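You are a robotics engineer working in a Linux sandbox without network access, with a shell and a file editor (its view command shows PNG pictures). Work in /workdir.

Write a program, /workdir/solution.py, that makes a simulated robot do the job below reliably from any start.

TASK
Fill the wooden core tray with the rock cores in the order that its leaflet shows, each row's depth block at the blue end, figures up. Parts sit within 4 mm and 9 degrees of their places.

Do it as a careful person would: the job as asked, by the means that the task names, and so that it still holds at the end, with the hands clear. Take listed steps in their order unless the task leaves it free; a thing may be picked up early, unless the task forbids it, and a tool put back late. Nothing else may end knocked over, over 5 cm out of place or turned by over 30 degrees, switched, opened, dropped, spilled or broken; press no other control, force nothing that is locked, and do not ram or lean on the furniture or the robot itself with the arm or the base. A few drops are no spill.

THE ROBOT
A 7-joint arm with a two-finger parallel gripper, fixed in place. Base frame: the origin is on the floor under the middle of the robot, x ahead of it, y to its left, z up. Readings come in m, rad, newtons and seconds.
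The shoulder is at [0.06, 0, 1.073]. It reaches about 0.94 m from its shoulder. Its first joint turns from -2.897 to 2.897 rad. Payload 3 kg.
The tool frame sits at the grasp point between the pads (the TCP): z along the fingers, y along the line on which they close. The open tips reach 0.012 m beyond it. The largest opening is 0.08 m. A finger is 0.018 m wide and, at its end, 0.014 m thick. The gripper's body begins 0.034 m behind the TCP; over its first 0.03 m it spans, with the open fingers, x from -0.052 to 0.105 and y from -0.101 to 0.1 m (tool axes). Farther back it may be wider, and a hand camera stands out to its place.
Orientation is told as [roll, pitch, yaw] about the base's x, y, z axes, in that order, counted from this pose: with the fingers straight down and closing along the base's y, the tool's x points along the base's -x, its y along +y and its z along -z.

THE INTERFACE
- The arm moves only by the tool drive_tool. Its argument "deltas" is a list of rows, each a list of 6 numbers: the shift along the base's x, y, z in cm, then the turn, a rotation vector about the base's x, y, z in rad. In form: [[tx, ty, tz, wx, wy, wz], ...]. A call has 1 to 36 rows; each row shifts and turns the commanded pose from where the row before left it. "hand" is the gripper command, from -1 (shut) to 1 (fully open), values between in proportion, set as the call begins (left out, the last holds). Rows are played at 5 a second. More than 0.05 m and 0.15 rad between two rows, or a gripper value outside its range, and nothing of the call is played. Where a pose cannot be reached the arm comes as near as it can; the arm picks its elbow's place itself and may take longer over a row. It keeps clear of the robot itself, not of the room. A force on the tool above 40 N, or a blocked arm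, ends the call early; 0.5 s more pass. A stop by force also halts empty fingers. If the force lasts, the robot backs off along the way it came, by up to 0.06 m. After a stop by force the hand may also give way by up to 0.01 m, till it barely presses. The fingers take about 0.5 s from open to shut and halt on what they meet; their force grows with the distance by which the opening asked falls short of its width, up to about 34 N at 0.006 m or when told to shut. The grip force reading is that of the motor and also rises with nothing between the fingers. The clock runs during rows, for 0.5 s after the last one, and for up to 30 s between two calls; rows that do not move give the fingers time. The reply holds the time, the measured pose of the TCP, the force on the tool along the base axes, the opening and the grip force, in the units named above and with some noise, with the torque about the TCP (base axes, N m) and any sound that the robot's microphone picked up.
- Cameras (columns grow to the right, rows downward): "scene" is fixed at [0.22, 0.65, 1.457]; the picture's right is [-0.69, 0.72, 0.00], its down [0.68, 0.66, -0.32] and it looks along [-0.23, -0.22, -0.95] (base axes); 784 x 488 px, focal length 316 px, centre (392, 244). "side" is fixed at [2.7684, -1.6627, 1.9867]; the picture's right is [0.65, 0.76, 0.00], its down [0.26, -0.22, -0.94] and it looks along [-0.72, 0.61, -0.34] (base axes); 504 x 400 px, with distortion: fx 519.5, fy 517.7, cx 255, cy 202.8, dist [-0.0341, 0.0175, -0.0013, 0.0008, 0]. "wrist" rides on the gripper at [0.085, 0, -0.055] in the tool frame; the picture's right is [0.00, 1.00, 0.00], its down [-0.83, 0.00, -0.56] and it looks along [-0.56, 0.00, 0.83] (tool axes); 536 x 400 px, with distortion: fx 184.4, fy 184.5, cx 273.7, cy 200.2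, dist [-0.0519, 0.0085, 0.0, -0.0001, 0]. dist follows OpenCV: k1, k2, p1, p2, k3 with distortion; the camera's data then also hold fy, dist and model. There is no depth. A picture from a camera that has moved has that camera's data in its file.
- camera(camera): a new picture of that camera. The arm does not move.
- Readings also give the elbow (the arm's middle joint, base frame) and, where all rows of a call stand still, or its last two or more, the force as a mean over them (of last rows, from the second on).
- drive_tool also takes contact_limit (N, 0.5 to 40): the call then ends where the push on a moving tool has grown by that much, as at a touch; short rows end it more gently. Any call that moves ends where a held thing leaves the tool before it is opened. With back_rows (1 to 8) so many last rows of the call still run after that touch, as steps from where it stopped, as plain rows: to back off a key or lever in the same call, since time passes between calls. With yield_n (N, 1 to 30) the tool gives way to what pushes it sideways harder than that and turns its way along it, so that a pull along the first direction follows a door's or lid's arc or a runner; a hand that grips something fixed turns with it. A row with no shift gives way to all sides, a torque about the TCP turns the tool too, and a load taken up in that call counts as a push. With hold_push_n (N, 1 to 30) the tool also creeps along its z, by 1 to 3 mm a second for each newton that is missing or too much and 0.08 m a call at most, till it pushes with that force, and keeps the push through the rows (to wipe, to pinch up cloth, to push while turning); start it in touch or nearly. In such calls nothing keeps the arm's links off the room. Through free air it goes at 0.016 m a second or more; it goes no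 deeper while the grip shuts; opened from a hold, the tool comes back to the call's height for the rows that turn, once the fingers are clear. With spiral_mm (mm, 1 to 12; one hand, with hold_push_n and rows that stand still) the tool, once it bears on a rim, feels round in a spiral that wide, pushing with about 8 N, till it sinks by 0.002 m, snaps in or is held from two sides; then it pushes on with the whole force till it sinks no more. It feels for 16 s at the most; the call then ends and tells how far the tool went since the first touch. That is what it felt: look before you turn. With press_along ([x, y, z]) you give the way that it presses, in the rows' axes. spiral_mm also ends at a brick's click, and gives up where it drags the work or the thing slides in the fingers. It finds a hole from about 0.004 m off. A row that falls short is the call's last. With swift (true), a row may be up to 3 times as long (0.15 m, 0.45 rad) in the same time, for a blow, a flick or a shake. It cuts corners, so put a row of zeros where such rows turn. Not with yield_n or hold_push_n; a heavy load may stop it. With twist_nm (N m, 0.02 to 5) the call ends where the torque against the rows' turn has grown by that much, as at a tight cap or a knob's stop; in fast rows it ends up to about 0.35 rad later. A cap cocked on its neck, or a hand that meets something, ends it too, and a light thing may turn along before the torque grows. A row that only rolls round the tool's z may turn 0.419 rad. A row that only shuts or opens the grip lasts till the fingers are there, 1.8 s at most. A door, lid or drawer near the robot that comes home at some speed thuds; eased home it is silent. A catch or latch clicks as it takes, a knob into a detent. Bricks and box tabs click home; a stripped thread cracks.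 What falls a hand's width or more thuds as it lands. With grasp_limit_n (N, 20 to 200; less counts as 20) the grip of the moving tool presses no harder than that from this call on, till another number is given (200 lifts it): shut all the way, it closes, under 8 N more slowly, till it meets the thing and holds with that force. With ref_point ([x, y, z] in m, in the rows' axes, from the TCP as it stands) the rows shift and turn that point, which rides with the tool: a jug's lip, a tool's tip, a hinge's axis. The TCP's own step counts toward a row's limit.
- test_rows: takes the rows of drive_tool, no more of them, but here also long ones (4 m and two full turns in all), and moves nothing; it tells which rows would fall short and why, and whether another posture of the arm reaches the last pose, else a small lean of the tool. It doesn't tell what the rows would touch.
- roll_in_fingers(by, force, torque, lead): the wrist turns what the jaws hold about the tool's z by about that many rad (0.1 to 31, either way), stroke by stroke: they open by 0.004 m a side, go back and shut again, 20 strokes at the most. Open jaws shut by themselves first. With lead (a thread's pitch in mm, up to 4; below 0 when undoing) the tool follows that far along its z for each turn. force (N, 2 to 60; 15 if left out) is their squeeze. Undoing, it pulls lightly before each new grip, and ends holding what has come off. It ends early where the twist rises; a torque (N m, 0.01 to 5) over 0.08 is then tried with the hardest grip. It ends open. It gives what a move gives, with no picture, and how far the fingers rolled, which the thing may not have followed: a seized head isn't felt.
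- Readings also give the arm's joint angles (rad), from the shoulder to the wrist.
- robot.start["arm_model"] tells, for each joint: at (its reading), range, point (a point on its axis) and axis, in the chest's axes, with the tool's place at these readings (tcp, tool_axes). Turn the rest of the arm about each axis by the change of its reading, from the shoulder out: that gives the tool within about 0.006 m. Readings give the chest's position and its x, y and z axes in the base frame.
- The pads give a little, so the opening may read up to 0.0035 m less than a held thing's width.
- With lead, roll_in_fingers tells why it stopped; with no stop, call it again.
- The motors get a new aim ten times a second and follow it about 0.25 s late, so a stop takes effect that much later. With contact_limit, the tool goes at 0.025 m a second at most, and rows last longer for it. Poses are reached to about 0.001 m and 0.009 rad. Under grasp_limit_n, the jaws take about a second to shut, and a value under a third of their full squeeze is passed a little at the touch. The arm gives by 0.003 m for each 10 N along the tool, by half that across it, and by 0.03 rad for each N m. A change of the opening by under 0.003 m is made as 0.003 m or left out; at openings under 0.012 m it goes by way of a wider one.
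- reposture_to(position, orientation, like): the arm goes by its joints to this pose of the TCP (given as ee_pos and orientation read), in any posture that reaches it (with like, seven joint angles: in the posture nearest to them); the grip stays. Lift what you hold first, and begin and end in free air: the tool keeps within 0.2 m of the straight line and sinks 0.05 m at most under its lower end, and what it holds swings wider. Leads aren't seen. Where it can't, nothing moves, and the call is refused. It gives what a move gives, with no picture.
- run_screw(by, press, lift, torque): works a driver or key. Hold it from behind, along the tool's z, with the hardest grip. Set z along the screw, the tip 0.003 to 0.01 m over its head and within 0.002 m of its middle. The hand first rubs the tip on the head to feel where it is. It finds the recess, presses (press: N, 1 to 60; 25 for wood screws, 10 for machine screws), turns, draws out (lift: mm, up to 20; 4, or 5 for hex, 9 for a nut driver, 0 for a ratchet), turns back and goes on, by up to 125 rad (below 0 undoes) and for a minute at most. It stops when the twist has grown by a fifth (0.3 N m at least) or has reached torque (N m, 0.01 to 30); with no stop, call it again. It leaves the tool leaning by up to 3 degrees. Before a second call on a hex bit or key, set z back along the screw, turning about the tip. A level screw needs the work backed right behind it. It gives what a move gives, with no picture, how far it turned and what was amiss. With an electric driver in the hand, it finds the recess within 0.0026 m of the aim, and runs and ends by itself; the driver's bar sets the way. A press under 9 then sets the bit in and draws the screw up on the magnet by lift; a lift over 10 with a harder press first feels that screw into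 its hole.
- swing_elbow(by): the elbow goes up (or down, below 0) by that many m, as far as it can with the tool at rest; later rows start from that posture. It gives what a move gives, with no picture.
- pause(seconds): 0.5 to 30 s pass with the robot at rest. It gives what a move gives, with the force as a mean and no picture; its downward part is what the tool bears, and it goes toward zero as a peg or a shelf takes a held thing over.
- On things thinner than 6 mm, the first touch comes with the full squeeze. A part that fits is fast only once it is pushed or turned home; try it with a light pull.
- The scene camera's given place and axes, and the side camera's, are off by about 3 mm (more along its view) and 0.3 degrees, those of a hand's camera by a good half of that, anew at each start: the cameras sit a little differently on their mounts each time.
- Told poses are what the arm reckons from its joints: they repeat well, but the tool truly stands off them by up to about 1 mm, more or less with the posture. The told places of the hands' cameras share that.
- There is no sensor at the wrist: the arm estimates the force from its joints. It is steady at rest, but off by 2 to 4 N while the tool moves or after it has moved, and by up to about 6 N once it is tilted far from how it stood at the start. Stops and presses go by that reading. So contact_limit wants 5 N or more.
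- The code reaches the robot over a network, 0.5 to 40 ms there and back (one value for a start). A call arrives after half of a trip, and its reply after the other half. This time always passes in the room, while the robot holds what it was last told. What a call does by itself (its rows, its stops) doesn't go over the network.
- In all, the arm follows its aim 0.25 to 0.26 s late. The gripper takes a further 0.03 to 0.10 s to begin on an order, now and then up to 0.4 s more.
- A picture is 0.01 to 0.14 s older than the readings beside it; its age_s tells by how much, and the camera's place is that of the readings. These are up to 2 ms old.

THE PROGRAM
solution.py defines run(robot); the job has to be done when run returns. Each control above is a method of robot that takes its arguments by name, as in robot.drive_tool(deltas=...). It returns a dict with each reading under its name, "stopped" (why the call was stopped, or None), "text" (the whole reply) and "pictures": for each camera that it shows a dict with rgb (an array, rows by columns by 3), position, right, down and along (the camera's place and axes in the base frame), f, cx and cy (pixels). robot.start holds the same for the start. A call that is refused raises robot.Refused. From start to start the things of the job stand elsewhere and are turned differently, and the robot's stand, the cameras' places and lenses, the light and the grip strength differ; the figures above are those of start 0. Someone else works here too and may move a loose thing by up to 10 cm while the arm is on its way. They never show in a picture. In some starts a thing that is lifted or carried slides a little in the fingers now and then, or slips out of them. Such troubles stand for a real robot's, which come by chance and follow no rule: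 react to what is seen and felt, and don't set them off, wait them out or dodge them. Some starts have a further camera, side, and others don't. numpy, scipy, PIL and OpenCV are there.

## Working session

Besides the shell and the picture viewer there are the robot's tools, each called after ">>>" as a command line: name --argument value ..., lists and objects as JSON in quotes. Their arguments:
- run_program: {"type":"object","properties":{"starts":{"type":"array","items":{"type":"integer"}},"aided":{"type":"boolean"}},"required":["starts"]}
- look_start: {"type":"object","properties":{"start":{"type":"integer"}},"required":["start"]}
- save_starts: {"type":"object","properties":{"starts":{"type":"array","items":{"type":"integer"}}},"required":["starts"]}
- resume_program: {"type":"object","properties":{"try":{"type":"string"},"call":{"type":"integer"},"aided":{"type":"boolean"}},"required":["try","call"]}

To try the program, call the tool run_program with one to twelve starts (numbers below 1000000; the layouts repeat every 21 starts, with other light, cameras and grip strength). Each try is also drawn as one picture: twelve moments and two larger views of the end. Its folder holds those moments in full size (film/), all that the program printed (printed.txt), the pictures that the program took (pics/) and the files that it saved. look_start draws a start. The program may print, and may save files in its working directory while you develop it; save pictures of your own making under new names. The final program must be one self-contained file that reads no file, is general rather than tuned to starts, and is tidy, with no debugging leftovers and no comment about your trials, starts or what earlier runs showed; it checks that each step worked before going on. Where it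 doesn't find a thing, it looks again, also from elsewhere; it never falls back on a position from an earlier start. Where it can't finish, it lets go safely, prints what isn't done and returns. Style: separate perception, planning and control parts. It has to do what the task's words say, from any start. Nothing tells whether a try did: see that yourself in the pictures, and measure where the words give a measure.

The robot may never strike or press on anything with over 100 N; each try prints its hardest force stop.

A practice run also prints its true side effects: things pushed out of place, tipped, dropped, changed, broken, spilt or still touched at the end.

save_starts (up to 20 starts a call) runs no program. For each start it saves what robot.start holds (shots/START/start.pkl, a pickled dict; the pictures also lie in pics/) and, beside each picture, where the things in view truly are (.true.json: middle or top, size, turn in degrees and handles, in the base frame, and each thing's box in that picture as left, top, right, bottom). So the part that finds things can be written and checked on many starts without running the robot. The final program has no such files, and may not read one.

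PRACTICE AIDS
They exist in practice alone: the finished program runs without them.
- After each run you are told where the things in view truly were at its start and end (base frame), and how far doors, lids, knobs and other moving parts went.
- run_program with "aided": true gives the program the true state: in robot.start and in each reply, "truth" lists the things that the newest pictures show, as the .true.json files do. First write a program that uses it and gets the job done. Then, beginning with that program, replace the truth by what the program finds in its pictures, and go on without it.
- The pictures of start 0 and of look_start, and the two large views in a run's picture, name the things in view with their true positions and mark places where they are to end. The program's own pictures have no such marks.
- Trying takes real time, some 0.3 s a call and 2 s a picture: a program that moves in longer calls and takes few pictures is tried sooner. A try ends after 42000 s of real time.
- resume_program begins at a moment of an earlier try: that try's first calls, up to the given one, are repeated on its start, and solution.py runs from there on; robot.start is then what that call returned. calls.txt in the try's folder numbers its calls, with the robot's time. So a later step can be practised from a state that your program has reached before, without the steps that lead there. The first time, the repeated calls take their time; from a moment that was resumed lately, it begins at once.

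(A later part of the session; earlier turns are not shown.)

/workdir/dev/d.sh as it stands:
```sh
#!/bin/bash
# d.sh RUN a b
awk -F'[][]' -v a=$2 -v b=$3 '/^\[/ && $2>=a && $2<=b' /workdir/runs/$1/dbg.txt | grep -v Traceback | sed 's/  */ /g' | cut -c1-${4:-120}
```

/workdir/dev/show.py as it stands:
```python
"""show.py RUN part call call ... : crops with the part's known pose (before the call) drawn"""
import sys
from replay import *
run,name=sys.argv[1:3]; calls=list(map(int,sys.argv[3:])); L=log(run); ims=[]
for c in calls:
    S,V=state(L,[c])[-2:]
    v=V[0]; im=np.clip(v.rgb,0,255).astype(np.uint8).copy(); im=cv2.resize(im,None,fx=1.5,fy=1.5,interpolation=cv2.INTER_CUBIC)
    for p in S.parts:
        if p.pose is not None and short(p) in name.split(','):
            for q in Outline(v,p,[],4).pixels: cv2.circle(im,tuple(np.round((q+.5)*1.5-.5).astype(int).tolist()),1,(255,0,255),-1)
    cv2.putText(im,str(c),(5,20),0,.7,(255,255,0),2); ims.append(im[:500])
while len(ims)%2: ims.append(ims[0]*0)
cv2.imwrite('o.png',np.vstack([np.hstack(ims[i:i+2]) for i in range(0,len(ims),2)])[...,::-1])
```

>>> run_program --starts '[63,64,65,66,67,68,69,70,72,73,75,76]'

```text
start 63: the program ran to its end; ended at 599 s after 329 calls; force stops 0; side effects: none; picture: runs/019_start63/film.png
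truly, at the start (base frame, m): red depth block middle [0.337, 0.353, 0.759], turned -112.0 degrees; long sandstone core middle [0.088, 0.739, 0.766], turned -59.0 degrees; short sandstone core middle [0.666, 0.11, 0.766], turned -30.0 degrees; medium sandstone core middle [0.264, 0.716, 0.766], turned -59.0 degrees; medium limestone core middle [0.204, 0.68, 0.766], turned -59.0 degrees; yellow depth block middle [0.204, 0.387, 0.759], turned 42.0 degrees; short limestone core middle [0.12, 0.477, 0.758], turned 137.0 degrees; long limestone core middle [0.7, 0.17, 0.766], turned -30.0 degrees; short schist core middle [0.148, 0.775, 0.766], turned -59.0 degrees; long schist core middle [0.382, 0.283, 0.758], turned -1.0 degrees; white depth block middle [0.288, 0.379, 0.759], turned -18.0 degrees; long basalt core middle [0.739, 0.38, 0.758], turned 159.0 degrees; short basalt core middle [0.222, 0.479, 0.758], turned -150.0 degrees; short granite core middle [0.605, 0.225, 0.766], turned -30.0 degrees; long granite core middle [0.027, 0.703, 0.766], turned -59.0 degrees; gneiss core middle [0.208, 0.81, 0.766], turned -59.0 degrees
truly, at the end (base frame, m): red depth block middle [0.354, 0.623, 0.774], turned -135.0 degrees; long sandstone core middle [0.394, 0.582, 0.773], turned -45.0 degrees; short sandstone core middle [0.446, 0.532, 0.773], turned -45.0 degrees; medium sandstone core middle [0.483, 0.494, 0.773], turned -45.0 degrees; medium limestone core middle [0.533, 0.446, 0.773], turned -45.0 degrees; yellow depth block middle [0.315, 0.585, 0.774], turned 45.0 degrees; short limestone core middle [0.339, 0.56, 0.773], turned 136.0 degrees; long limestone core middle [0.392, 0.507, 0.773], turned -45.0 degrees; short schist core middle [0.444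, 0.455, 0.773], turned -45.0 degrees; long schist core middle [0.491, 0.409, 0.773], turned -45.0 degrees; white depth block middle [0.275, 0.543, 0.774], turned 44.0 degrees; long basalt core middle [0.306, 0.511, 0.773], turned 135.0 degrees; short basalt core middle [0.347, 0.475, 0.773], turned 135.0 degrees; short granite core middle [0.376, 0.445, 0.773], turned -45.0 degrees; long granite core middle [0.416, 0.404, 0.773], turned -45.0 degrees; gneiss core middle [0.461, 0.359, 0.773], turned -45.0 degrees
All depth blocks and cores are in their places.

start 64: the program ran to its end; ended at 583 s after 329 calls; force stops 0; side effects: none; picture: runs/019_start64/film.png
truly, at the start (base frame, m): red depth block middle [0.304, 0.191, 0.759], turned 2.0 degrees; long sandstone core middle [0.018, 0.612, 0.766], turned -45.0 degrees; short sandstone core middle [0.432, 0.104, 0.758], turned -86.0 degrees; medium sandstone core middle [0.355, 0.669, 0.758], turned -73.0 degrees; medium limestone core middle [0.145, 0.583, 0.766], turned -45.0 degrees; yellow depth block middle [0.15, 0.389, 0.759], turned 139.0 degrees; short limestone core middle [0.046, 0.484, 0.766], turned -45.0 degrees; long limestone core middle [0.644, 0.179, 0.766], turned -30.0 degrees; short schist core middle [0.067, 0.661, 0.766], turned -45.0 degrees; long schist core middle [0.376, 0.127, 0.758], turned -157.0 degrees; white depth block middle [0.09, 0.391, 0.759], turned -136.0 degrees; long basalt core middle [0.599, 0.352, 0.763], turned 93.0 degrees; short basalt core middle [0.095, 0.534, 0.766], turned -45.0 degrees; short granite core middle [0.549, 0.234, 0.766], turned -30.0 degrees; long granite core middle [-0.032, 0.562, 0.766], turned -45.0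 degrees; gneiss core middle [0.307, 0.768, 0.758], turned -157.0 degrees
truly, at the end (base frame, m): red depth block middle [0.285, 0.554, 0.774], turned 44.0 degrees; long sandstone core middle [0.327, 0.515, 0.773], turned -46.0 degrees; short sandstone core middle [0.376, 0.464, 0.773], turned -45.0 degrees; medium sandstone core middle [0.414, 0.427, 0.773], turned -45.0 degrees; medium limestone core middle [0.465, 0.376, 0.773], turned -46.0 degrees; yellow depth block middle [0.249, 0.515, 0.774], turned 44.0 degrees; short limestone core middle [0.272, 0.491, 0.773], turned -45.0 degrees; long limestone core middle [0.324, 0.439, 0.773], turned -46.0 degrees; short schist core middle [0.375, 0.387, 0.773], turned -44.0 degrees; long schist core middle [0.421, 0.34, 0.773], turned -46.0 degrees; white depth block middle [0.208, 0.477, 0.774], turned -135.0 degrees; long basalt core middle [0.237, 0.445, 0.773], turned 135.0 degrees; short basalt core middle [0.279, 0.407, 0.773], turned -46.0 degrees; short granite core middle [0.308, 0.377, 0.773], turned -45.0 degrees; long granite core middle [0.348, 0.337, 0.773], turned -45.0 degrees; gneiss core middle [0.391, 0.292, 0.773], turned 134.0 degrees
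All depth blocks and cores are in their places.

start 65: the program ran to its end; ended at 601 s after 324 calls; force stops 0; side effects: none; picture: runs/019_start65/film.png
truly, at the start (base frame, m): red depth block middle [0.317, 0.24, 0.759], turned 164.0 degrees; long sandstone core middle [-0.017, 0.707, 0.766], turned -44.0 degrees; short sandstone core middle [0.498, 0.04, 0.758], turned -170.0 degrees; medium sandstone core middle [0.3, 0.743, 0.758], turned -19.0 degrees; medium limestone core middle [0.11, 0.681, 0.766], turned -44.0 degrees; yellow depth block middle [0.163, 0.422, 0.759], turned 67.0 degrees; short limestone core middle [0.115, 0.513, 0.758], turned -60.0 degrees; long limestone core middle [0.649, 0.196, 0.766], turned -22.0 degrees; short schist core middle [0.031, 0.757, 0.766], turned -44.0 degrees; long schist core middle [0.37, 0.156, 0.758], turned -65.0 degrees; white depth block middle [0.345, 0.285, 0.759], turned -152.0 degrees; long basalt core middle [0.573, 0.301, 0.766], turned -22.0 degrees; short basalt core middle [0.061, 0.631, 0.766], turned -44.0 degrees; short granite core middle [0.546, 0.236, 0.766], turned -22.0 degrees; long granite core middle [-0.066, 0.657, 0.766], turned -44.0 degrees; gneiss core middle [0.135, 0.832, 0.762], turned -166.0 degrees
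truly, at the end (base frame, m): red depth block middle [0.285, 0.623, 0.774], turned -135.0 degrees; long sandstone core middle [0.325, 0.581, 0.773], turned -45.0 degrees; short sandstone core middle [0.374, 0.532, 0.773], turned -46.0 degrees; medium sandstone core middle [0.411, 0.494, 0.773], turned 135.0 degrees; medium limestone core middle [0.462, 0.444, 0.773], turned -45.0 degrees; yellow depth block middle [0.245, 0.582, 0.774], turned 45.0 degrees; short limestone core middle [0.269, 0.559, 0.773], turned -45.0 degrees; long limestone core middle [0.321, 0.507, 0.773], turned -45.0 degrees; short schist core middle [0.373, 0.454, 0.773], turned -44.0 degrees; long schist core middle [0.42, 0.408, 0.773], turned -44.0 degrees; white depth block middle [0.205, 0.542, 0.774], turned -135.0 degrees; long basalt core middle [0.238, 0.512, 0.773], turned -45.0 degrees; short basalt core middle [0.276, 0.474, 0.773], turned -45.0 degrees; short granite core middle [0.305, 0.445, 0.773], turned -44.0 degrees; long granite core middle [0.345, 0.404, 0.773], turned -45.0 degrees; gneiss core middle [0.39, 0.359, 0.773], turned 135.0 degrees
All depth blocks and cores are in their places.

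start 66: the program ran to its end; ended at 940 s after 528 calls; force stops 2, the hardest at 40 N; side effects: none; picture: runs/019_start66/film.png
truly, at the start (base frame, m): red depth block middle [0.445, -0.036, 0.759], turned -156.0 degrees; long sandstone core middle [0.537, 0.408, 0.766], turned -90.0 degrees; short sandstone core middle [0.454, -0.368, 0.766], turned -87.0 degrees; medium sandstone core middle [0.745, 0.37, 0.758], turned -104.0 degrees; medium limestone core middle [0.606, 0.298, 0.766], turned -90.0 degrees; yellow depth block middle [0.5, 0.197, 0.759], turned -100.0 degrees; short limestone core middle [0.466, 0.26, 0.766], turned 88.0 degrees; long limestone core middle [0.524, -0.365, 0.766], turned -87.0 degrees; short schist core middle [0.752, 0.551, 0.758], turned -135.0 degrees; long schist core middle [0.503, -0.116, 0.758], turned 81.0 degrees; white depth block middle [0.438, 0.116, 0.759], turned 20.0 degrees; long basalt core middle [0.589, -0.252, 0.766], turned -87.0 degrees; short basalt core middle [0.536, 0.298, 0.766], turned -90.0 degrees; short granite core middle [0.519, -0.255, 0.766], turned -87.0 degrees; long granite core middle [0.467, 0.409, 0.766], turned -90.0 degrees; gneiss core middle [0.85, 0.376, 0.758], turned -37.0 degrees
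truly, at the end (base frame, m): red depth block middle [0.708, 0.191, 0.774], turned 178.0 degrees; long sandstone core middle [0.708, 0.132, 0.773], turned -92.0 degrees; short sandstone core middle [0.706, 0.061, 0.773], turned -92.0 degrees; medium sandstone core middle [0.704, 0.008, 0.773], turned -93.0 degrees; medium limestone core middle [0.702, -0.061, 0.773], turned -91.0 degrees; yellow depth block middle [0.653, 0.191, 0.774], turned 178.0 degrees; short limestone core middle [0.654, 0.156, 0.773], turned 88.0 degrees; long limestone core middle [0.652, 0.083, 0.773], turned -92.0 degrees; long schist core middle [0.647, -0.056, 0.773], turned 89.0 degrees; white depth block middle [0.599, 0.193, 0.774], turned -3.0 degrees; long basalt core middle [0.595, 0.147, 0.773], turned -92.0 degrees; short basalt core middle [0.596, 0.092, 0.773], turned -92.0 degrees; short granite core middle [0.594, 0.051, 0.773], turned -92.0 degrees; long granite core middle [0.594, -0.006, 0.773], turned -91.0 degrees; gneiss core middle [0.59, -0.07, 0.773], turned 89.0 degrees; wooden core tray middle [0.65, 0.051, 0.76], turned -92.0 degrees
Setback: the 48 mm schist core is not where it was.
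Setback: the 48 mm schist core cannot be grasped.
Setback: the 48 mm schist core cannot be grasped.
Setback: the 80 mm schist core is not where it was.
Setback: the 80 mm schist core is not where it was.
Setback: the 48 mm schist core cannot be grasped.
Setback: the 48 mm schist core cannot be grasped.
Setback: the 48 mm schist core cannot be grasped.
Setback: the 48 mm schist core cannot be grasped.
Setback: the 48 mm schist core cannot be grasped.
Setback: the 48 mm schist core cannot be grasped.
Not in place: 72 mm limestone core, 48 mm schist core.

start 67: the program ran to its end; ended at 612 s after 337 calls; force stops 0; side effects: none; picture: runs/019_start67/film.png
truly, at the start (base frame, m): red depth block middle [0.54, 0.06, 0.759], turned -135.0 degrees; long sandstone core middle [0.333, 0.426, 0.766], turned -44.0 degrees; short sandstone core middle [0.734, -0.119, 0.758], turned -109.0 degrees; medium sandstone core middle [0.514, 0.524, 0.762], turned -171.0 degrees; medium limestone core middle [0.461, 0.4, 0.766], turned -44.0 degrees; yellow depth block middle [0.466, 0.117, 0.759], turned 59.0 degrees; short limestone core middle [0.321, 0.274, 0.763], turned -131.0 degrees; long limestone core middle [0.913, -0.05, 0.766], turned -67.0 degrees; short schist core middle [0.248, 0.486, 0.758], turned 25.0 degrees; long schist core middle [0.61, 0.005, 0.758], turned 137.0 degrees; white depth block middle [0.494, 0.183, 0.759], turned 109.0 degrees; long basalt core middle [0.934, 0.079, 0.766], turned -67.0 degrees; short basalt core middle [0.413, 0.35, 0.766], turned -44.0 degrees; short granite core middle [0.87, 0.051, 0.766], turned -67.0 degrees; long granite core middle [0.285, 0.375, 0.766], turned -44.0 degrees; gneiss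 core middle [0.476, 0.687, 0.758], turned -40.0 degrees
truly, at the end (base frame, m): red depth block middle [0.602, 0.376, 0.774], turned -136.0 degrees; long sandstone core middle [0.642, 0.335, 0.773], turned -46.0 degrees; short sandstone core middle [0.691, 0.285, 0.773], turned -45.0 degrees; medium sandstone core middle [0.729, 0.248, 0.773], turned 136.0 degrees; medium limestone core middle [0.78, 0.197, 0.773], turned -45.0 degrees; yellow depth block middle [0.563, 0.337, 0.774], turned 45.0 degrees; short limestone core middle [0.588, 0.312, 0.773], turned -44.0 degrees; long limestone core middle [0.641, 0.261, 0.773], turned -45.0 degrees; short schist core middle [0.69, 0.208, 0.773], turned -45.0 degrees; long schist core middle [0.737, 0.162, 0.773], turned 135.0 degrees; white depth block middle [0.523, 0.296, 0.774], turned -135.0 degrees; long basalt core middle [0.553, 0.264, 0.773], turned -45.0 degrees; short basalt core middle [0.594, 0.226, 0.773], turned -45.0 degrees; short granite core middle [0.623, 0.196, 0.773], turned -45.0 degrees; long granite core middle [0.664, 0.157, 0.773], turned -45.0 degrees; gneiss core middle [0.707, 0.111, 0.773], turned -45.0 degrees
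All depth blocks and cores are in their places.

start 68: the program did not end by itself; ended at 48 s after 28 calls; force stops 0; side effects: none; picture: runs/019_start68/film.png
truly, at the start (base frame, m): red depth block middle [0.319, -0.274, 0.759], turned 146.0 degrees; long sandstone core middle [0.762, -0.036, 0.766], turned -129.0 degrees; short sandstone core middle [0.156, -0.426, 0.758], turned 19.0 degrees; medium sandstone core middle [0.803, -0.209, 0.766], turned -129.0 degrees; medium limestone core middle [0.748, -0.166, 0.766], turned -129.0 degrees; yellow depth block middle [0.384, -0.176, 0.759], turned 61.0 degrees; short limestone core middle [0.546, 0.018, 0.758], turned 71.0 degrees; long limestone core middle [0.196, -0.66, 0.766], turned -124.0 degrees; short schist core middle [0.816, -0.079, 0.766], turned -129.0 degrees; long schist core middle [0.228, -0.309, 0.758], turned 113.0 degrees; white depth block middle [0.39, -0.262, 0.759], turned 27.0 degrees; long basalt core middle [0.316, -0.609, 0.766], turned -124.0 degrees; short basalt core middle [0.693, -0.122, 0.766], turned -129.0 degrees; short granite core middle [0.281, -0.368, 0.758], turned 58.0 degrees; long granite core middle [0.629, 0.076, 0.758], turned -155.0 degrees; gneiss core middle [0.871, -0.123, 0.766], turned -129.0 degrees
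truly, at the end (base frame, m): red depth block middle [0.319, -0.274, 0.759], turned 146.0 degrees; long sandstone core middle [0.762, -0.036, 0.766], turned -129.0 degrees; short sandstone core middle [0.156, -0.426, 0.758], turned 19.0 degrees; medium sandstone core middle [0.803, -0.209, 0.766], turned -129.0 degrees; medium limestone core middle [0.748, -0.166, 0.766], turned -129.0 degrees; yellow depth block middle [0.384, -0.176, 0.759], turned 61.0 degrees; short limestone core middle [0.546, 0.018, 0.758], turned 71.0 degrees; long limestone core middle [0.196, -0.66, 0.766], turned -124.0 degrees; short schist core middle [0.816, -0.079, 0.766], turned -129.0 degrees; long schist core middle [0.228, -0.309, 0.758], turned 113.0 degrees; white depth block middle [0.39, -0.262, 0.759], turned 27.0 degrees; long basalt core middle [0.316, -0.609, 0.766], turned -124.0 degrees; short basalt core middle [0.693, -0.122, 0.766], turned -129.0 degrees; short granite core middle [0.281, -0.368, 0.758], turned 58.0 degrees; long granite core middle [0.629, 0.076, 0.758], turned -155.0 degrees; gneiss core middle [0.871, -0.123, 0.766], turned -129.0 degrees

start 69: the program ran to its end; ended at 605 s after 331 calls; force stops 0; side effects: none; picture: runs/019_start69/film.png
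truly, at the start (base frame, m): red depth block middle [0.385, 0.333, 0.759], turned -124.0 degrees; long sandstone core middle [0.164, 0.626, 0.766], turned -47.0 degrees; short sandstone core middle [0.823, -0.094, 0.758], turned -115.0 degrees; medium sandstone core middle [0.341, 0.643, 0.766], turned -47.0 degrees; medium limestone core middle [0.29, 0.595, 0.766], turned -47.0 degrees; yellow depth block middle [0.386, 0.233, 0.759], turned -127.0 degrees; short limestone core middle [0.246, 0.364, 0.758], turned 80.0 degrees; long limestone core middle [0.709, 0.054, 0.766], turned -36.0 degrees; short schist core middle [0.214, 0.675, 0.766], turned -47.0 degrees; long schist core middle [0.558, 0.077, 0.766], turned -37.0 degrees; white depth block middle [0.348, 0.263, 0.759], turned -173.0 degrees; long basalt core middle [0.84, 0.244, 0.758], turned 126.0 degrees; short basalt core middle [0.212, 0.523, 0.766], turned 134.0 degrees; short granite core middle [0.62, 0.118, 0.766], turned -36.0 degrees; long granite core middle [0.064, 0.513, 0.758], turned 123.0 degrees; gneiss core middle [0.265, 0.723, 0.766], turned -47.0 degrees
truly, at the end (base frame, m): red depth block middle [0.426, 0.551, 0.774], turned -135.0 degrees; long sandstone core middle [0.467, 0.509, 0.773], turned -46.0 degrees; short sandstone core middle [0.514, 0.459, 0.773], turned -48.0 degrees; medium sandstone core middle [0.554, 0.423, 0.773], turned -45.0 degrees; medium limestone core middle [0.602, 0.374, 0.773], turned -45.0 degrees; yellow depth block middle [0.387, 0.512, 0.774], turned -136.0 degrees; short limestone core middle [0.41, 0.488, 0.773], turned 135.0 degrees; long limestone core middle [0.463, 0.435, 0.773], turned -46.0 degrees; short schist core middle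 [0.515, 0.383, 0.773], turned -45.0 degrees; long schist core middle [0.562, 0.337, 0.773], turned -45.0 degrees; white depth block middle [0.346, 0.472, 0.774], turned -135.0 degrees; long basalt core middle [0.376, 0.441, 0.773], turned 135.0 degrees; short basalt core middle [0.418, 0.402, 0.773], turned 135.0 degrees; short granite core middle [0.446, 0.373, 0.773], turned -44.0 degrees; long granite core middle [0.487, 0.332, 0.773], turned 135.0 degrees; gneiss core middle [0.532, 0.288, 0.773], turned -45.0 degrees
All depth blocks and cores are in their places.

start 70: the program ran to its end; ended at 594 s after 315 calls; force stops 0; side effects: none; picture: runs/019_start70/film.png
truly, at the start (base frame, m): red depth block middle [0.359, 0.125, 0.759], turned -104.0 degrees; long sandstone core middle [0.434, 0.482, 0.766], turned -90.0 degrees; short sandstone core middle [0.341, -0.239, 0.758], turned -128.0 degrees; medium sandstone core middle [0.693, 0.403, 0.758], turned -61.0 degrees; medium limestone core middle [0.504, 0.372, 0.766], turned -90.0 degrees; yellow depth block middle [0.314, 0.272, 0.759], turned 154.0 degrees; short limestone core middle [0.316, 0.41, 0.763], turned 8.0 degrees; long limestone core middle [0.512, -0.32, 0.766], turned -104.0 degrees; short schist core middle [0.541, 0.54, 0.766], turned 67.0 degrees; long schist core middle [0.344, -0.063, 0.758], turned 126.0 degrees; white depth block middle [0.383, 0.248, 0.759], turned -168.0 degrees; long basalt core middle [0.607, -0.23, 0.766], turned -104.0 degrees; short basalt core middle [0.434, 0.372, 0.766], turned -90.0 degrees; short granite core middle [0.539, -0.213, 0.766], turned -104.0 degrees; long granite core middle [0.364, 0.482, 0.766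], turned -90.0 degrees; gneiss core middle [0.774, 0.46, 0.758], turned 50.0 degrees
truly, at the end (base frame, m): red depth block middle [0.591, 0.238, 0.774], turned 180.0 degrees; long sandstone core middle [0.59, 0.181, 0.773], turned -90.0 degrees; short sandstone core middle [0.591, 0.112, 0.773], turned -90.0 degrees; medium sandstone core middle [0.591, 0.059, 0.773], turned 90.0 degrees; medium limestone core middle [0.591, -0.011, 0.773], turned -90.0 degrees; yellow depth block middle [0.535, 0.239, 0.774], turned 180.0 degrees; short limestone core middle [0.535, 0.205, 0.773], turned -90.0 degrees; long limestone core middle [0.536, 0.133, 0.773], turned -90.0 degrees; short schist core middle [0.535, 0.059, 0.773], turned 90.0 degrees; long schist core middle [0.536, -0.008, 0.773], turned 90.0 degrees; white depth block middle [0.48, 0.24, 0.774], turned -180.0 degrees; long basalt core middle [0.479, 0.196, 0.773], turned -90.0 degrees; short basalt core middle [0.481, 0.14, 0.773], turned -90.0 degrees; short granite core middle [0.48, 0.098, 0.773], turned -90.0 degrees; long granite core middle [0.48, 0.042, 0.773], turned -90.0 degrees; gneiss core middle [0.482, -0.022, 0.773], turned 90.0 degrees
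All depth blocks and cores are in their places.

start 72: the program ran to its end; ended at 716 s after 372 calls; force stops 1, the hardest at 40 N; side effects: none; picture: runs/019_start72/film.png
truly, at the start (base frame, m): red depth block middle [0.476, -0.144, 0.759], turned 84.0 degrees; long sandstone core middle [0.593, 0.489, 0.758], turned 139.0 degrees; short sandstone core middle [0.467, -0.436, 0.758], turned -26.0 degrees; medium sandstone core middle [0.776, 0.266, 0.763], turned -160.0 degrees; medium limestone core middle [0.648, 0.251, 0.766], turned -88.0 degrees; yellow depth block middle [0.52, 0.123, 0.759], turned -83.0 degrees; short limestone core middle [0.508, 0.245, 0.766], turned -88.0 degrees; long limestone core middle [0.685, -0.408, 0.766], turned -62.0 degrees; short schist core middle [0.643, 0.361, 0.766], turned -88.0 degrees; long schist core middle [0.572, -0.343, 0.766], turned -62.0 degrees; white depth block middle [0.478, 0.03, 0.759], turned 106.0 degrees; long basalt core middle [0.696, -0.278, 0.766], turned -62.0 degrees; short basalt core middle [0.578, 0.248, 0.766], turned -88.0 degrees; short granite core middle [0.634, -0.31, 0.766], turned -62.0 degrees; long granite core middle [0.503, 0.355, 0.766], turned -88.0 degrees; gneiss core middle [0.859, 0.366, 0.758], turned 157.0 degrees
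truly, at the end (base frame, m): red depth block middle [0.742, 0.14, 0.774], turned 179.0 degrees; long sandstone core middle [0.741, 0.083, 0.773], turned 89.0 degrees; short sandstone core middle [0.741, 0.012, 0.773], turned 90.0 degrees; medium sandstone core middle [0.742, -0.041, 0.773], turned -90.0 degrees; medium limestone core middle [0.741, -0.111, 0.773], turned -90.0 degrees; yellow depth block middle [0.687, 0.141, 0.774], turned 0.0 degrees; short limestone core middle [0.686, 0.106, 0.773], turned -90.0 degrees; long limestone core middle [0.686, 0.033, 0.773], turned -90.0 degrees; short schist core middle [0.686, -0.042, 0.773], turned -90.0 degrees; long schist core middle [0.685, -0.107, 0.773], turned -90.0 degrees; white depth block middle [0.629, 0.14, 0.774], turned 180.0 degrees; long basalt core middle [0.631, 0.096, 0.773], turned -91.0 degrees; short basalt core middle [0.631, 0.04, 0.773], turned -90.0 degrees; short granite core middle [0.631, -0.001, 0.773], turned -90.0 degrees; long granite core middle [0.631, -0.058, 0.773], turned -90.0 degrees; gneiss core middle [0.629, -0.122, 0.773], turned 90.0 degrees
All depth blocks and cores are in their places.

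start 73: the program did not end by itself; ended at 49 s after 28 calls; force stops 0; side effects: none; picture: runs/019_start73/film.png
truly, at the start (base frame, m): red depth block middle [0.384, 0.131, 0.759], turned -11.0 degrees; long sandstone core middle [0.484, 0.621, 0.758], turned -173.0 degrees; short sandstone core middle [0.338, -0.238, 0.758], turned 121.0 degrees; medium sandstone core middle [0.681, 0.255, 0.758], turned -72.0 degrees; medium limestone core middle [0.509, 0.409, 0.766], turned -88.0 degrees; yellow depth block middle [0.348, 0.282, 0.759], turned 146.0 degrees; short limestone core middle [0.369, 0.404, 0.766], turned -88.0 degrees; long limestone core middle [0.558, -0.341, 0.758], turned 14.0 degrees; short schist core middle [0.506, 0.519, 0.766], turned -88.0 degrees; long schist core middle [0.462, -0.154, 0.766], turned -75.0 degrees; white depth block middle [0.355, 0.054, 0.759], turned -93.0 degrees; long basalt core middle [0.597, -0.118, 0.766], turned -75.0 degrees; short basalt core middle [0.439, 0.407, 0.766], turned -88.0 degrees; short granite core middle [0.53, -0.136, 0.766], turned -75.0 degrees; long granite core middle [0.366, 0.514, 0.766], turned -88.0 degrees; gneiss core middle [0.688, 0.416, 0.758], turned 39.0 degrees
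truly, at the end (base frame, m): red depth block middle [0.384, 0.131, 0.759], turned -11.0 degrees; long sandstone core middle [0.484, 0.621, 0.758], turned -173.0 degrees; short sandstone core middle [0.338, -0.238, 0.758], turned 121.0 degrees; medium sandstone core middle [0.681, 0.255, 0.758], turned -72.0 degrees; medium limestone core middle [0.509, 0.409, 0.766], turned -88.0 degrees; yellow depth block middle [0.348, 0.282, 0.759], turned 146.0 degrees; short limestone core middle [0.369, 0.404, 0.766], turned -88.0 degrees; long limestone core middle [0.558, -0.341, 0.758], turned 14.0 degrees; short schist core middle [0.506, 0.519, 0.766], turned -88.0 degrees; long schist core middle [0.462, -0.154, 0.766], turned -75.0 degrees; white depth block middle [0.355, 0.054, 0.759], turned -93.0 degrees; long basalt core middle [0.597, -0.118, 0.766], turned -75.0 degrees; short basalt core middle [0.439, 0.407, 0.766], turned -88.0 degrees; short granite core middle [0.53, -0.136, 0.766], turned -75.0 degrees; long granite core middle [0.366, 0.514, 0.766], turned -88.0 degrees; gneiss core middle [0.688, 0.416, 0.758], turned 39.0 degrees

start 75: the program ran to its end; ended at 596 s after 327 calls; force stops 0; side effects: none; picture: runs/019_start75/film.png
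truly, at the start (base frame, m): red depth block middle [0.395, -0.149, 0.759], turned 131.0 degrees; long sandstone core middle [0.416, 0.349, 0.766], turned -92.0 degrees; short sandstone core middle [0.371, -0.44, 0.758], turned -68.0 degrees; medium sandstone core middle [0.618, 0.284, 0.762], turned -4.0 degrees; medium limestone core middle [0.483, 0.237, 0.766], turned -92.0 degrees; yellow depth block middle [0.324, 0.022, 0.759], turned 75.0 degrees; short limestone core middle [0.39, 0.107, 0.758], turned 128.0 degrees; long limestone core middle [0.525, -0.564, 0.758], turned 179.0 degrees; short schist core middle [0.486, 0.347, 0.766], turned -92.0 degrees; long schist core middle [0.463, -0.327, 0.766], turned -91.0 degrees; white depth block middle [0.378, -0.086, 0.759], turned -117.0 degrees; long basalt core middle [0.603, -0.329, 0.766], turned -91.0 degrees; short basalt core middle [0.411, 0.199, 0.766], turned -92.0 degrees; short granite core middle [0.533, -0.328, 0.766], turned -91.0 degrees; long granite core middle [0.346, 0.351, 0.766], turned -92.0 degrees; gneiss core middle [0.556, 0.345, 0.766], turned -92.0 degrees
truly, at the end (base frame, m): red depth block middle [0.592, 0.091, 0.774], turned -180.0 degrees; long sandstone core middle [0.591, 0.032, 0.773], turned -90.0 degrees; short sandstone core middle [0.59, -0.037, 0.773], turned 90.0 degrees; medium sandstone core middle [0.591, -0.09, 0.773], turned -90.0 degrees; medium limestone core middle [0.59, -0.162, 0.773], turned -91.0 degrees; yellow depth block middle [0.537, 0.089, 0.774], turned 0.0 degrees; short limestone core middle [0.535, 0.056, 0.773], turned 90.0 degrees; long limestone core middle [0.535, -0.019, 0.773], turned -90.0 degrees; short schist core middle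 [0.536, -0.091, 0.773], turned -90.0 degrees; long schist core middle [0.535, -0.157, 0.773], turned -90.0 degrees; white depth block middle [0.479, 0.09, 0.774], turned 0.0 degrees; long basalt core middle [0.479, 0.047, 0.773], turned -91.0 degrees; short basalt core middle [0.48, -0.01, 0.773], turned -90.0 degrees; short granite core middle [0.48, -0.05, 0.773], turned -90.0 degrees; long granite core middle [0.48, -0.109, 0.773], turned -90.0 degrees; gneiss core middle [0.479, -0.173, 0.773], turned -90.0 degrees
All depth blocks and cores are in their places.

start 76: the program ran to its end; ended at 2071 s after 890 calls; force stops 0; side effects: ct sandstone short on the floor; picture: runs/019_start76/film.png
truly, at the start (base frame, m): red depth block middle [0.29, 0.262, 0.759], turned -139.0 degrees; long sandstone core middle [0.056, 0.731, 0.766], turned -55.0 degrees; short sandstone core middle [0.437, 0.039, 0.758], turned 171.0 degrees; medium sandstone core middle [0.234, 0.721, 0.766], turned -55.0 degrees; medium limestone core middle [0.177, 0.681, 0.766], turned -55.0 degrees; yellow depth block middle [0.239, 0.319, 0.759], turned -14.0 degrees; short limestone core middle [0.031, 0.546, 0.762], turned -132.0 degrees; long limestone core middle [0.612, 0.136, 0.766], turned -68.0 degrees; short schist core middle [0.114, 0.771, 0.766], turned -55.0 degrees; long schist core middle [0.369, 0.165, 0.758], turned -91.0 degrees; white depth block middle [0.341, 0.212, 0.759], turned 84.0 degrees; long basalt core middle [0.635, 0.265, 0.766], turned -68.0 degrees; short basalt core middle [0.083, 0.387, 0.758], turned -169.0 degrees; short granite core middle [0.57, 0.238, 0.766], turned -68.0 degrees; long granite core middle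 [-0.001, 0.691, 0.766], turned -55.0 degrees; gneiss core middle [0.171, 0.812, 0.766], turned -55.0 degrees
truly, at the end (base frame, m): red depth block middle [0.283, 0.551, 0.774], turned -135.0 degrees; long sandstone core middle [0.323, 0.511, 0.773], turned -45.0 degrees; short sandstone core middle [0.275, -0.108, 0.018], turned 2.0 degrees; medium sandstone core middle [0.411, 0.424, 0.773], turned -45.0 degrees; medium limestone core middle [0.461, 0.374, 0.773], turned -45.0 degrees; yellow depth block middle [0.245, 0.513, 0.774], turned 44.0 degrees; short limestone core middle [0.269, 0.488, 0.773], turned 137.0 degrees; long limestone core middle [0.321, 0.436, 0.773], turned -45.0 degrees; short schist core middle [0.373, 0.383, 0.773], turned -45.0 degrees; long schist core middle [0.419, 0.338, 0.773], turned -45.0 degrees; white depth block middle [0.205, 0.473, 0.774], turned -135.0 degrees; long basalt core middle [0.236, 0.442, 0.773], turned -45.0 degrees; short basalt core middle [0.276, 0.404, 0.773], turned 135.0 degrees; short granite core middle [0.306, 0.373, 0.773], turned -45.0 degrees; long granite core middle [0.346, 0.333, 0.773], turned -45.0 degrees; gneiss core middle [0.39, 0.287, 0.773], turned -45.0 degrees
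Setback: the 40 mm sandstone core left the fingers.
Setback: the 40 mm sandstone core left the fingers.
Setback: the 40 mm sandstone core is nowhere to be seen.
Setback: the 40 mm sandstone core is nowhere to be seen.
Setback: the 40 mm sandstone core is nowhere to be seen.
Setback: the 40 mm sandstone core is nowhere to be seen.
Setback: the white depth block is nowhere to be seen.
Setback: the white depth block is nowhere to be seen.
Setback: the 40 mm sandstone core is nowhere to be seen.
Setback: the 40 mm sandstone core is nowhere to be seen.
Setback: the 40 mm sandstone core is nowhere to be seen.
Setback: the 40 mm sandstone core is nowhere to be seen.
Not in place: 40 mm sandstone core.
```

```bash
cd /workdir/runs; ls -la --time-style=full-iso 019_start68 019_start73 019_start69 019_start72 019_start67; tail -3 019_start68/calls.txt | cut -c1-300; cat 019_start68/printed.txt 019_start73/printed.txt; free -m; cat /sys/fs/cgroup/memory.max /sys/fs/cgroup/memory.peak /sys/fs/cgroup/memory.events 2>/dev/null; dmesg 2>/dev/null | tail; df -h /workdir /tmp; ls --time-style=full-iso -l 019_start68/pics | tail -4
```

```text
019_start67:
total 28852
drwxr-xr-x  4 agent agent     4096 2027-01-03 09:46:21.851486460 +0000 .
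drwxr-xr-x 61 agent agent     4096 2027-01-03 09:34:42.943517847 +0000 ..
-rw-r--r--  1 agent agent     7226 1970-01-01 00:00:00.000000000 +0000 calls.txt
-rw-r--r--  1 agent agent    10355 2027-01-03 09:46:08.207318952 +0000 dbg.txt
drwxr-xr-x  2 agent agent     4096 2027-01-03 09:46:21.787486463 +0000 film
-rw-r--r--  1 agent agent  1510787 1970-01-01 00:00:00.000000000 +0000 film.png
-rw-r--r--  1 agent agent 27880687 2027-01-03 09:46:08.203487073 +0000 log.pkl
drwxr-xr-x  2 agent agent    12288 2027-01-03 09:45:51.680875036 +0000 pics
-rw-r--r--  1 agent agent       48 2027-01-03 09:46:08.175487074 +0000 printed.txt
-rw-r--r--  1 agent agent   101028 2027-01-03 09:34:41.454805279 +0000 solution.py

019_start68:
total 1428
drwxr-xr-x  4 agent agent    4096 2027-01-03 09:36:19.879513494 +0000 .
drwxr-xr-x 61 agent agent    4096 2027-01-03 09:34:42.943517847 +0000 ..
-rw-r--r--  1 agent agent     516 1970-01-01 00:00:00.000000000 +0000 calls.txt
drwxr-xr-x  2 agent agent    4096 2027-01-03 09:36:19.447513513 +0000 film
-rw-r--r--  1 agent agent 1336637 1970-01-01 00:00:00.000000000 +0000 film.png
drwxr-xr-x  2 agent agent    4096 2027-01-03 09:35:16.141118500 +0000 pics
-rw-r--r--  1 agent agent       0 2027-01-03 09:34:15.359519086 +0000 printed.txt
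-rw-r--r--  1 agent agent  101028 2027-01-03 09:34:15.029401110 +0000 solution.py

019_start69:
total 29004
drwxr-xr-x  4 agent agent     4096 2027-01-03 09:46:05.795487181 +0000 .
drwxr-xr-x 61 agent agent     4096 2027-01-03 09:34:42.943517847 +0000 ..
-rw-r--r--  1 agent agent     7098 1970-01-01 00:00:00.000000000 +0000 calls.txt
-rw-r--r--  1 agent agent    10385 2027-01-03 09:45:52.384788300 +0000 dbg.txt
drwxr-xr-x  2 agent agent     4096 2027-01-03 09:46:05.743487183 +0000 film
-rw-r--r--  1 agent agent  1657533 1970-01-01 00:00:00.000000000 +0000 film.png
-rw-r--r--  1 agent agent 27885833 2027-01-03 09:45:52.375487784 +0000 log.pkl
drwxr-xr-x  2 agent agent    12288 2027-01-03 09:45:33.512978294 +0000 pics
-rw-r--r--  1 agent agent       48 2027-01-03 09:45:52.283487788 +0000 printed.txt
-rw-r--r--  1 agent agent   101028 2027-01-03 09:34:42.660253317 +0000 solution.py

019_start72:
total 33644
drwxr-xr-x  4 agent agent     4096 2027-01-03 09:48:04.355481857 +0000 .
drwxr-xr-x 61 agent agent     4096 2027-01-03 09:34:42.943517847 +0000 ..
-rw-r--r--  1 agent agent     7989 1970-01-01 00:00:00.000000000 +0000 calls.txt
-rw-r--r--  1 agent agent    12473 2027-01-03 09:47:49.198160615 +0000 dbg.txt
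drwxr-xr-x  2 agent agent     4096 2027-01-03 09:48:04.275481860 +0000 film
-rw-r--r--  1 agent agent  1573925 1970-01-01 00:00:00.000000000 +0000 film.png
-rw-r--r--  1 agent agent 32716698 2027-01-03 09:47:49.195482537 +0000 log.pkl
drwxr-xr-x  2 agent agent    12288 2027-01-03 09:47:33.287483252 +0000 pics
-rw-r--r--  1 agent agent       48 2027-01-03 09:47:49.151482539 +0000 printed.txt
-rw-r--r--  1 agent agent   101028 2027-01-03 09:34:42.954787189 +0000 solution.py

019_start73:
total 1356
drwxr-xr-x  4 agent agent    4096 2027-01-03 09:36:04.999514162 +0000 .
drwxr-xr-x 61 agent agent    4096 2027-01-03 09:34:42.943517847 +0000 ..
-rw-r--r--  1 agent agent     516 1970-01-01 00:00:00.000000000 +0000 calls.txt
drwxr-xr-x  2 agent agent    4096 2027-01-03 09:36:04.667514177 +0000 film
-rw-r--r--  1 agent agent 1263488 1970-01-01 00:00:00.000000000 +0000 film.png
drwxr-xr-x  2 agent agent    4096 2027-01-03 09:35:39.810353312 +0000 pics
-rw-r--r--  1 agent agent       0 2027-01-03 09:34:27.622016426 +0000 printed.txt
-rw-r--r--  1 agent agent  101028 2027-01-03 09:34:27.310895846 +0000 solution.py
26 46.5 s camera
27 48.4 s drive_tool
28 48.4 s camera
               total        used        free      shared  buff/cache   available
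Mem:            3984         353        3127          13         734        3631
Swap:              0           0           0
Filesystem      Size  Used Avail Use% Mounted on
/dev/vda        252G  5.6G   76G   7% /
/dev/vda        252G  5.6G   76G   7% /
-rw-r--r-- 1 agent agent    277 1970-01-01 00:00:00.000000000 +0000 032_wrist.json
-rw-r--r-- 1 agent agent 329853 1970-01-01 00:00:00.000000000 +0000 032_wrist.png
-rw-r--r-- 1 agent agent    274 1970-01-01 00:00:00.000000000 +0000 034_wrist.json
-rw-r--r-- 1 agent agent 332478 1970-01-01 00:00:00.000000000 +0000 034_wrist.png
```

```bash
cd /workdir/dev; python rep.py 019 | cut -c1-150 | head -150
```

```text
019_start73 no dbg
019_start68 no dbg
== 019_start75 [327] cpu 81.0067
   [72] SLID
   [161]   short None [-0.2, -0.3, -68.7]
   [162] UNWOUND [1.023, -0.365, -0.515, 2.63, -0.236, 0.846, -0.213]
   seen x 0.8 -0.5 0.2 -0.1 -0.8 -1.7 -0.5 -0.2 0.1 -1.1 -1.1 -0.2 -0.2 -1.2 0.0 -0.2 max xy 1.8
== 019_start64 [329] cpu 88.1067
   [75]   short row 6 the force on the tool  [0.6, -0.1, 0.1]
   [89] SLID
   [193] TRAY MOVED
   seen x 1.2 -1.3 0.6 -1.0 0.5 -0.4 0.1 0.8 0.2 -0.6 -0.9 -0.5 0.1 0.4 -0.1 -1.5 max xy 1.9
== 019_start63 [329] cpu 85.4669
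   [72] SLID
   [91] TRAY MOVED
   seen x -1.9 -1.8 -0.6 -2.1 0.8 -0.2 -1.1 -1.6 -0.8 -0.6 -0.3 -0.2 -1.2 -1.1 -0.7 -0.6 max xy 2.5
== 019_start70 [315] cpu 84.3395
   [203] UNWOUND [-0.176, -0.314, -0.04, 2.367, -0.007, 1.091, 0.934]
   seen x -0.2 0.6 -0.2 1.1 0.3 -0.7 -1.3 0.0 -1.3 -0.9 -0.4 -0.3 0.2 0.1 -0.9 -1.3 max xy 2.3
== 019_start65 [324] cpu 87.7587
   [106] SLID
   seen x 0.4 -0.4 1.4 0.4 0.6 -0.4 -0.2 0.3 -0.3 0.6 -0.4 1.2 0.2 -0.1 -0.4 -0.6 max xy 1.8
== 019_start69 [331] cpu 86.395
   [52] PICKED red tilt 0 w [18.0, 32.0, 18.1] grip [-2.9, 0.0, 11.5] twist 0.2 direct False
   [53] ASIDE red [-0.0295, -0.1492, 0.0298]
   seen x 0.3 0.5 0.5 1.3 0.8 0.5 -1.5 -0.2 0.6 0.9 -0.3 -0.2 0.8 0.7 0.8 -0.6 max xy 1.8
== 019_start67 [337] cpu 87.6352
   [181] TRAY MOVED
   [228] PICKED basa68 tilt 30 w [68.0, 80.0, 68.0] grip [-2.4, 0.0, 9.3] twist 0.5 direct False
   [229] ASIDE basa68 [0.2504, -0.129, 0.0273]
   seen x -0.9 -0.5 0.2 -1.6 -1.0 -2.0 -0.6 0.9 -0.0 -1.8 -1.7 -0.1 0.3 0.1 -0.6 -0.8 max xy 2.3
== 019_start72 [372] cpu 127.1194
   [72] SLID
   [125] TRAY MOVED
   [308] PICKED gnei52 tilt 45 w [36.0, 50.0, 36.0] grip [5.8, -0.0, 14.0] twist 1.8 direct False
   [309] ASIDE gnei52 [-0.4801, -0.0996, 0.025]
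   [359] SLID
   seen x -0.9 0.1 0.5 -1.1 -0.4 -0.8 -1.1 -0.0 -1.7 -1.0 -1.4 0.2 -0.0 -0.4 -0.2 -0.2 max xy 1.8
== 019_start66 [528] cpu 230.1979
   [72] SLID
   [125] TRAY MOVED
   [141] SLID
   [143] TRAY MOVED
   [161] SLID
   [163] TRAY MOVED
   [220] TRAY MOVED
   [243] TRAY MOVED
   [253]      confirm schi48 False 1 [0.0, 0.0] none
   [253] SETBACK the 48 mm schist core is not where it was
   [261] SETBACK the 48 mm schist core cannot be grasped
   [269] SETBACK the 48 mm schist core cannot be grasped
   [283]   short row 1 the held thing left th [-0.1, 0.0, -60.5]
   [285]   held False [0.0, 0.0, 0.0] [0.0, 0.0, 0.0] 
   [285] PUT_IN FAILED
   [286] ASIDE schi80 [0.2596, 0.0547, 0.0256]
   [288]   held False [0.0, 0.0, 0.0] [0.0, 0.0, -0.0] 
   [297]      confirm schi80 False 3 [0.0, 0.0] none
   [297] SETBACK the 80 mm schist core is not where it was
   [313]   held False [0.0, 0.0, 0.0] [0.0, 0.0, -0.0] 
   [313] PUT_IN FAILED
   [314] ASIDE schi80 [0.2589, 0.0549, 0.0256]
   [316]   held False [0.0, 0.0, 0.0] [0.0, -0.0, -0.0] 
   [325]      confirm schi80 False 3 [0.0, 0.01] none
   [325] SETBACK the 80 mm schist core is not where it was
   [369] TRAY MOVED
   [432] DRAGGED [1.5, -1.8, 1.6]
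   [439] TRAY MOVED
   [469] SETBACK the 48 mm schist core cannot be grasped
   [477] SETBACK the 48 mm schist core cannot be grasped
   [489] SETBACK the 48 mm schist core cannot be grasped
   [497] SETBACK the 48 mm schist core cannot be grasped
   [509] SETBACK the 48 mm schist core cannot be grasped
   [517] SETBACK the 48 mm schist core cannot be grasped
   seen x -0.6 -1.7 -0.7 -1.5 0.3 -1.1 -2.4 -0.4 -1.5 -542.6 -1.0 0.8 -0.3 -0.3 -0.4 -0.8 max xy 565.8
== 019_start76 [890] cpu 724.7687
   [104]   short row 9 the held thing left th [0.5, 0.2, -0.1]
   [104] SETBACK the 40 mm sandstone core left the fingers
   [119]   short row 11 the held thing left th [42.7, -283.5, 0.7]
   [119] SETBACK the 40 mm sandstone core left the fingers
   [125] review 3 missing ['sand40']
   [147] review 11 missing ['sand40']
   [156] UNWOUND [-0.122, -0.571, 0.031, 2.623, 0.016, 1.091, 0.426]
   [172] review 11 missing ['sand40']
   [172] SETBACK the 40 mm sandstone core is nowhere to be seen
   [179] UNWOUND [0.735, -0.569, 0.051, 2.621, 0.026, 1.089, 0.415]
   [181] review 3 missing ['sand40']
   [203] review 11 missing ['sand40']
   [225] review 11 missing ['sand40']
   [225] SETBACK the 40 mm sandstone core is nowhere to be seen
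   [231] review 3 missing ['sand40']
   [433] review 5 missing ['sand40']
   [439] review 3 missing ['sand40']
   [461] review 11 missing ['sand40']
   [483] review 11 missing ['sand40']
   [483] SETBACK the 40 mm sandstone core is nowhere to be seen
   [489] review 3 missing ['sand40']
   [499] review 3 missing ['sand40']
   [521]      confirm whit False 4 [0.48, 0.43] none
   [521] review 11 missing ['whit', 'sand40']
   [543] review 11 missing ['sand40']
   [543] SETBACK the 40 mm sandstone core is nowhere to be seen
   [548] UNWOUND [-0.344, -0.569, 0.024, 2.621, 0.012, 1.089, 0.426]
   [552]      confirm whit False 3 [0.01, 0.07] none
   [552] review 3 missing ['whit', 'sand40']
   [574] review 11 missing ['whit', 'sand40']
   [596] review 11 missing ['whit', 'sand40']
   [596] SETBACK the white depth block is nowhere to be seen
   [601] UNWOUND [-0.353, -0.565, 0.031, 2.618, 0.017, 1.094, 0.424]
   [605] review 3 missing ['whit', 'sand40']
   [627] review 11 missing ['whit', 'sand40']
   [649] review 11 missing ['whit', 'sand40']
   [649] SETBACK the white depth block is nowhere to be seen
   [659] review 5 missing ['sand40']
   [669] review 3 missing ['sand40']
   [691] review 11 missing ['sand40']
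   [713] review 11 missing ['sand40']
   [713] SETBACK the 40 mm sandstone core is nowhere to be seen
   [718] UNWOUND [0.408, -0.572, 0.04, 2.625, 0.026, 1.087, 0.414]
   [722] review 3 missing ['sand40']
   [744] review 11 missing ['sand40']
   [766] review 11 missing ['sand40']
   [766] SETBACK the 40 mm sandstone core is nowhere to be seen
   [776] review 5 missing ['sand40']
   [782] review 3 missing ['sand40']
   [804]      confirm whit False 4 [0.48, 0.38] none
   [804] review 11 missing ['sand40']
   [826] review 11 missing ['sand40']
   [826] SETBACK the 40 mm sandstone core is nowhere to be seen
   [831] UNWOUND [0.412, -0.571, 0.037, 2.623, 0.024, 1.087, 0.422]
   [835] review 3 missing ['sand40']
   [857] review 11 missing ['sand40']
   [879] review 11 missing ['sand40']
   [879] SETBACK the 40 mm sandstone core is nowhere to be seen
   [889] review 5 missing ['sand40']
   seen x 0.6 -0.7 0.3 -1.5 99.0 -0.9 -1.3 0.8 -0.5 0.1 -1.1 -0.2 -1.2 0.8 0.4 -0.6 max xy 140.0
```

```bash
cd /workdir/dev; ./d.sh 019_start76 96 126; cat tl.py | head -20; python tl.py 019_start76 100 121 sand40; python show.py 019_start76 sand40 100 112 114 121
```

```text
[96] confirm sand95 True 1 [0.92, 0.84] 
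[96] confirm red True 1 [0.39, 0.39] 
[96] confirm yell True 1 [0.93, 0.93] 
[96] SEAT sand95 [-1.2, -0.7, 0.0] 0.3 deg
[98] confirm sand40 True 1 [1.0, 1.0] 
[100] confirm sand40 True 1 [0.93, 0.95] 
[100] confirm sand40 True 2 [0.97, 0.96] 
[103] PICKED sand40 tilt 0 w [36.0, 50.0, 35.4] grip [0.1, 0.0, 6.3] twist -0.3 direct True
[104] short stopped in row 9: the held thing left the tool; the commanded pose is now the measured one [0.5, 0.2, -0.1]
[104] SETBACK the 40 mm sandstone core left the fingers
[110] confirm lime96 True 2 [0.32, 0.25] 
[110] confirm gran40 True 2 [0.21, 0.21] 
[110] review 3 missing []
[112] confirm sand40 True 1 [1.0, 0.99] 
[114] confirm sand40 True 1 [0.92, 0.96] 
[114] confirm sand40 True 2 [0.96, 0.98] 
[117] PICKED sand40 tilt 0 w [36.0, 50.0, 35.4] grip [0.3, -0.0, 6.3] twist -0.3 direct True
[119] short stopped in row 11: the held thing left the tool; the commanded pose is now the measured one [42.7, -283.5, 0
[119] SETBACK the 40 mm sandstone core left the fingers
[125] confirm lime96 True 1 [0.88, 0.85] 
[125] confirm schi80 True 3 [0.88, 0.89] 
[125] confirm basa68 True 1 [0.21, 0.21] 
[125] confirm gran40 True 2 [0.24, 0.22] 
[125] review 3 missing ['sand40']
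"""timeline: tl.py RUN a b part..."""
from replay import *
import sys
L=pickle.load(open(f'/workdir/runs/{sys.argv[1]}/log.pkl','rb')); arm=Arm(Fake(L)); N={short(p):tname(p) for p in planned_parts()}; N['tray']='wooden core tray'
tray=Pose(*[d['notes']['state']['tray'] for n,k,d in L[:40] if 'state' in d.get('notes',{})][-1]); f=lambda v:str(np.round(v*1000,1).tolist()).replace(' ','')
for i in range(int(sys.argv[2]),int(sys.argv[3])+1):
    n,k,d=L[i]
    if n=='camera': continue
    arm._read(d); T={t['name']:t for t in d.get('truth',[])}
    print(i,'feel' if 'contact_limit' in k else 'push' if 'hold_push_n' in k else 'hand' if 'hand' in k else 'move',f(tray.inner(arm.tool.p)),'gap %.1f'%(arm.gap*1e3),str(d['ft_force']).replace(' ',''),*[a+f(tray.inner(np.array(T[N[a]]['centre']))) for a in sys.argv[4:] if N[a] in T],'STOP' if d['stopped'] else '')
101 hand [331.4,-199.7,77.0] gap 49.6 [0.0,-1.0,2.7] 
102 feel [331.7,-199.6,24.3] gap 49.6 [-0.8,-1.1,0.9] 
103 hand [331.7,-199.6,24.3] gap 35.4 [-0.7,-1.0,1.0] 
104 move [331.9,-199.1,89.1] gap 0.0 [-0.4,-0.9,1.8] STOP
105 hand [430.2,-164.9,137.3] gap 79.9 [-1.7,0.0,0.7] 
107 hand [393.5,-237.6,143.6] gap 79.9 [-0.2,-0.8,0.5] 
109 hand [336.3,-128.1,143.8] gap 79.9 [-1.2,0.0,0.6] 
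111 hand [383.8,-163.6,101.1] gap 79.9 [-1.1,0.8,1.2] 
113 hand [330.7,-200.2,76.3] gap 79.9 [0.0,0.5,1.3] 
115 hand [330.7,-200.2,77.2] gap 50.0 [2.1,-0.4,0.9] 
116 feel [331.2,-200.0,24.3] gap 50.0 [-1.8,-0.2,-0.9] 
117 hand [330.8,-199.8,24.3] gap 35.4 [-1.2,-0.1,1.7] 
118 move [330.6,-200.4,89.1] gap 35.4 [-1.1,1.7,-0.5] 
119 move [218.1,-115.8,89.0] gap 0.0 [0.0,-1.2,1.7] STOP
120 hand [290.6,-18.1,126.2] gap 79.9 [-1.6,-1.9,-0.4] 
```

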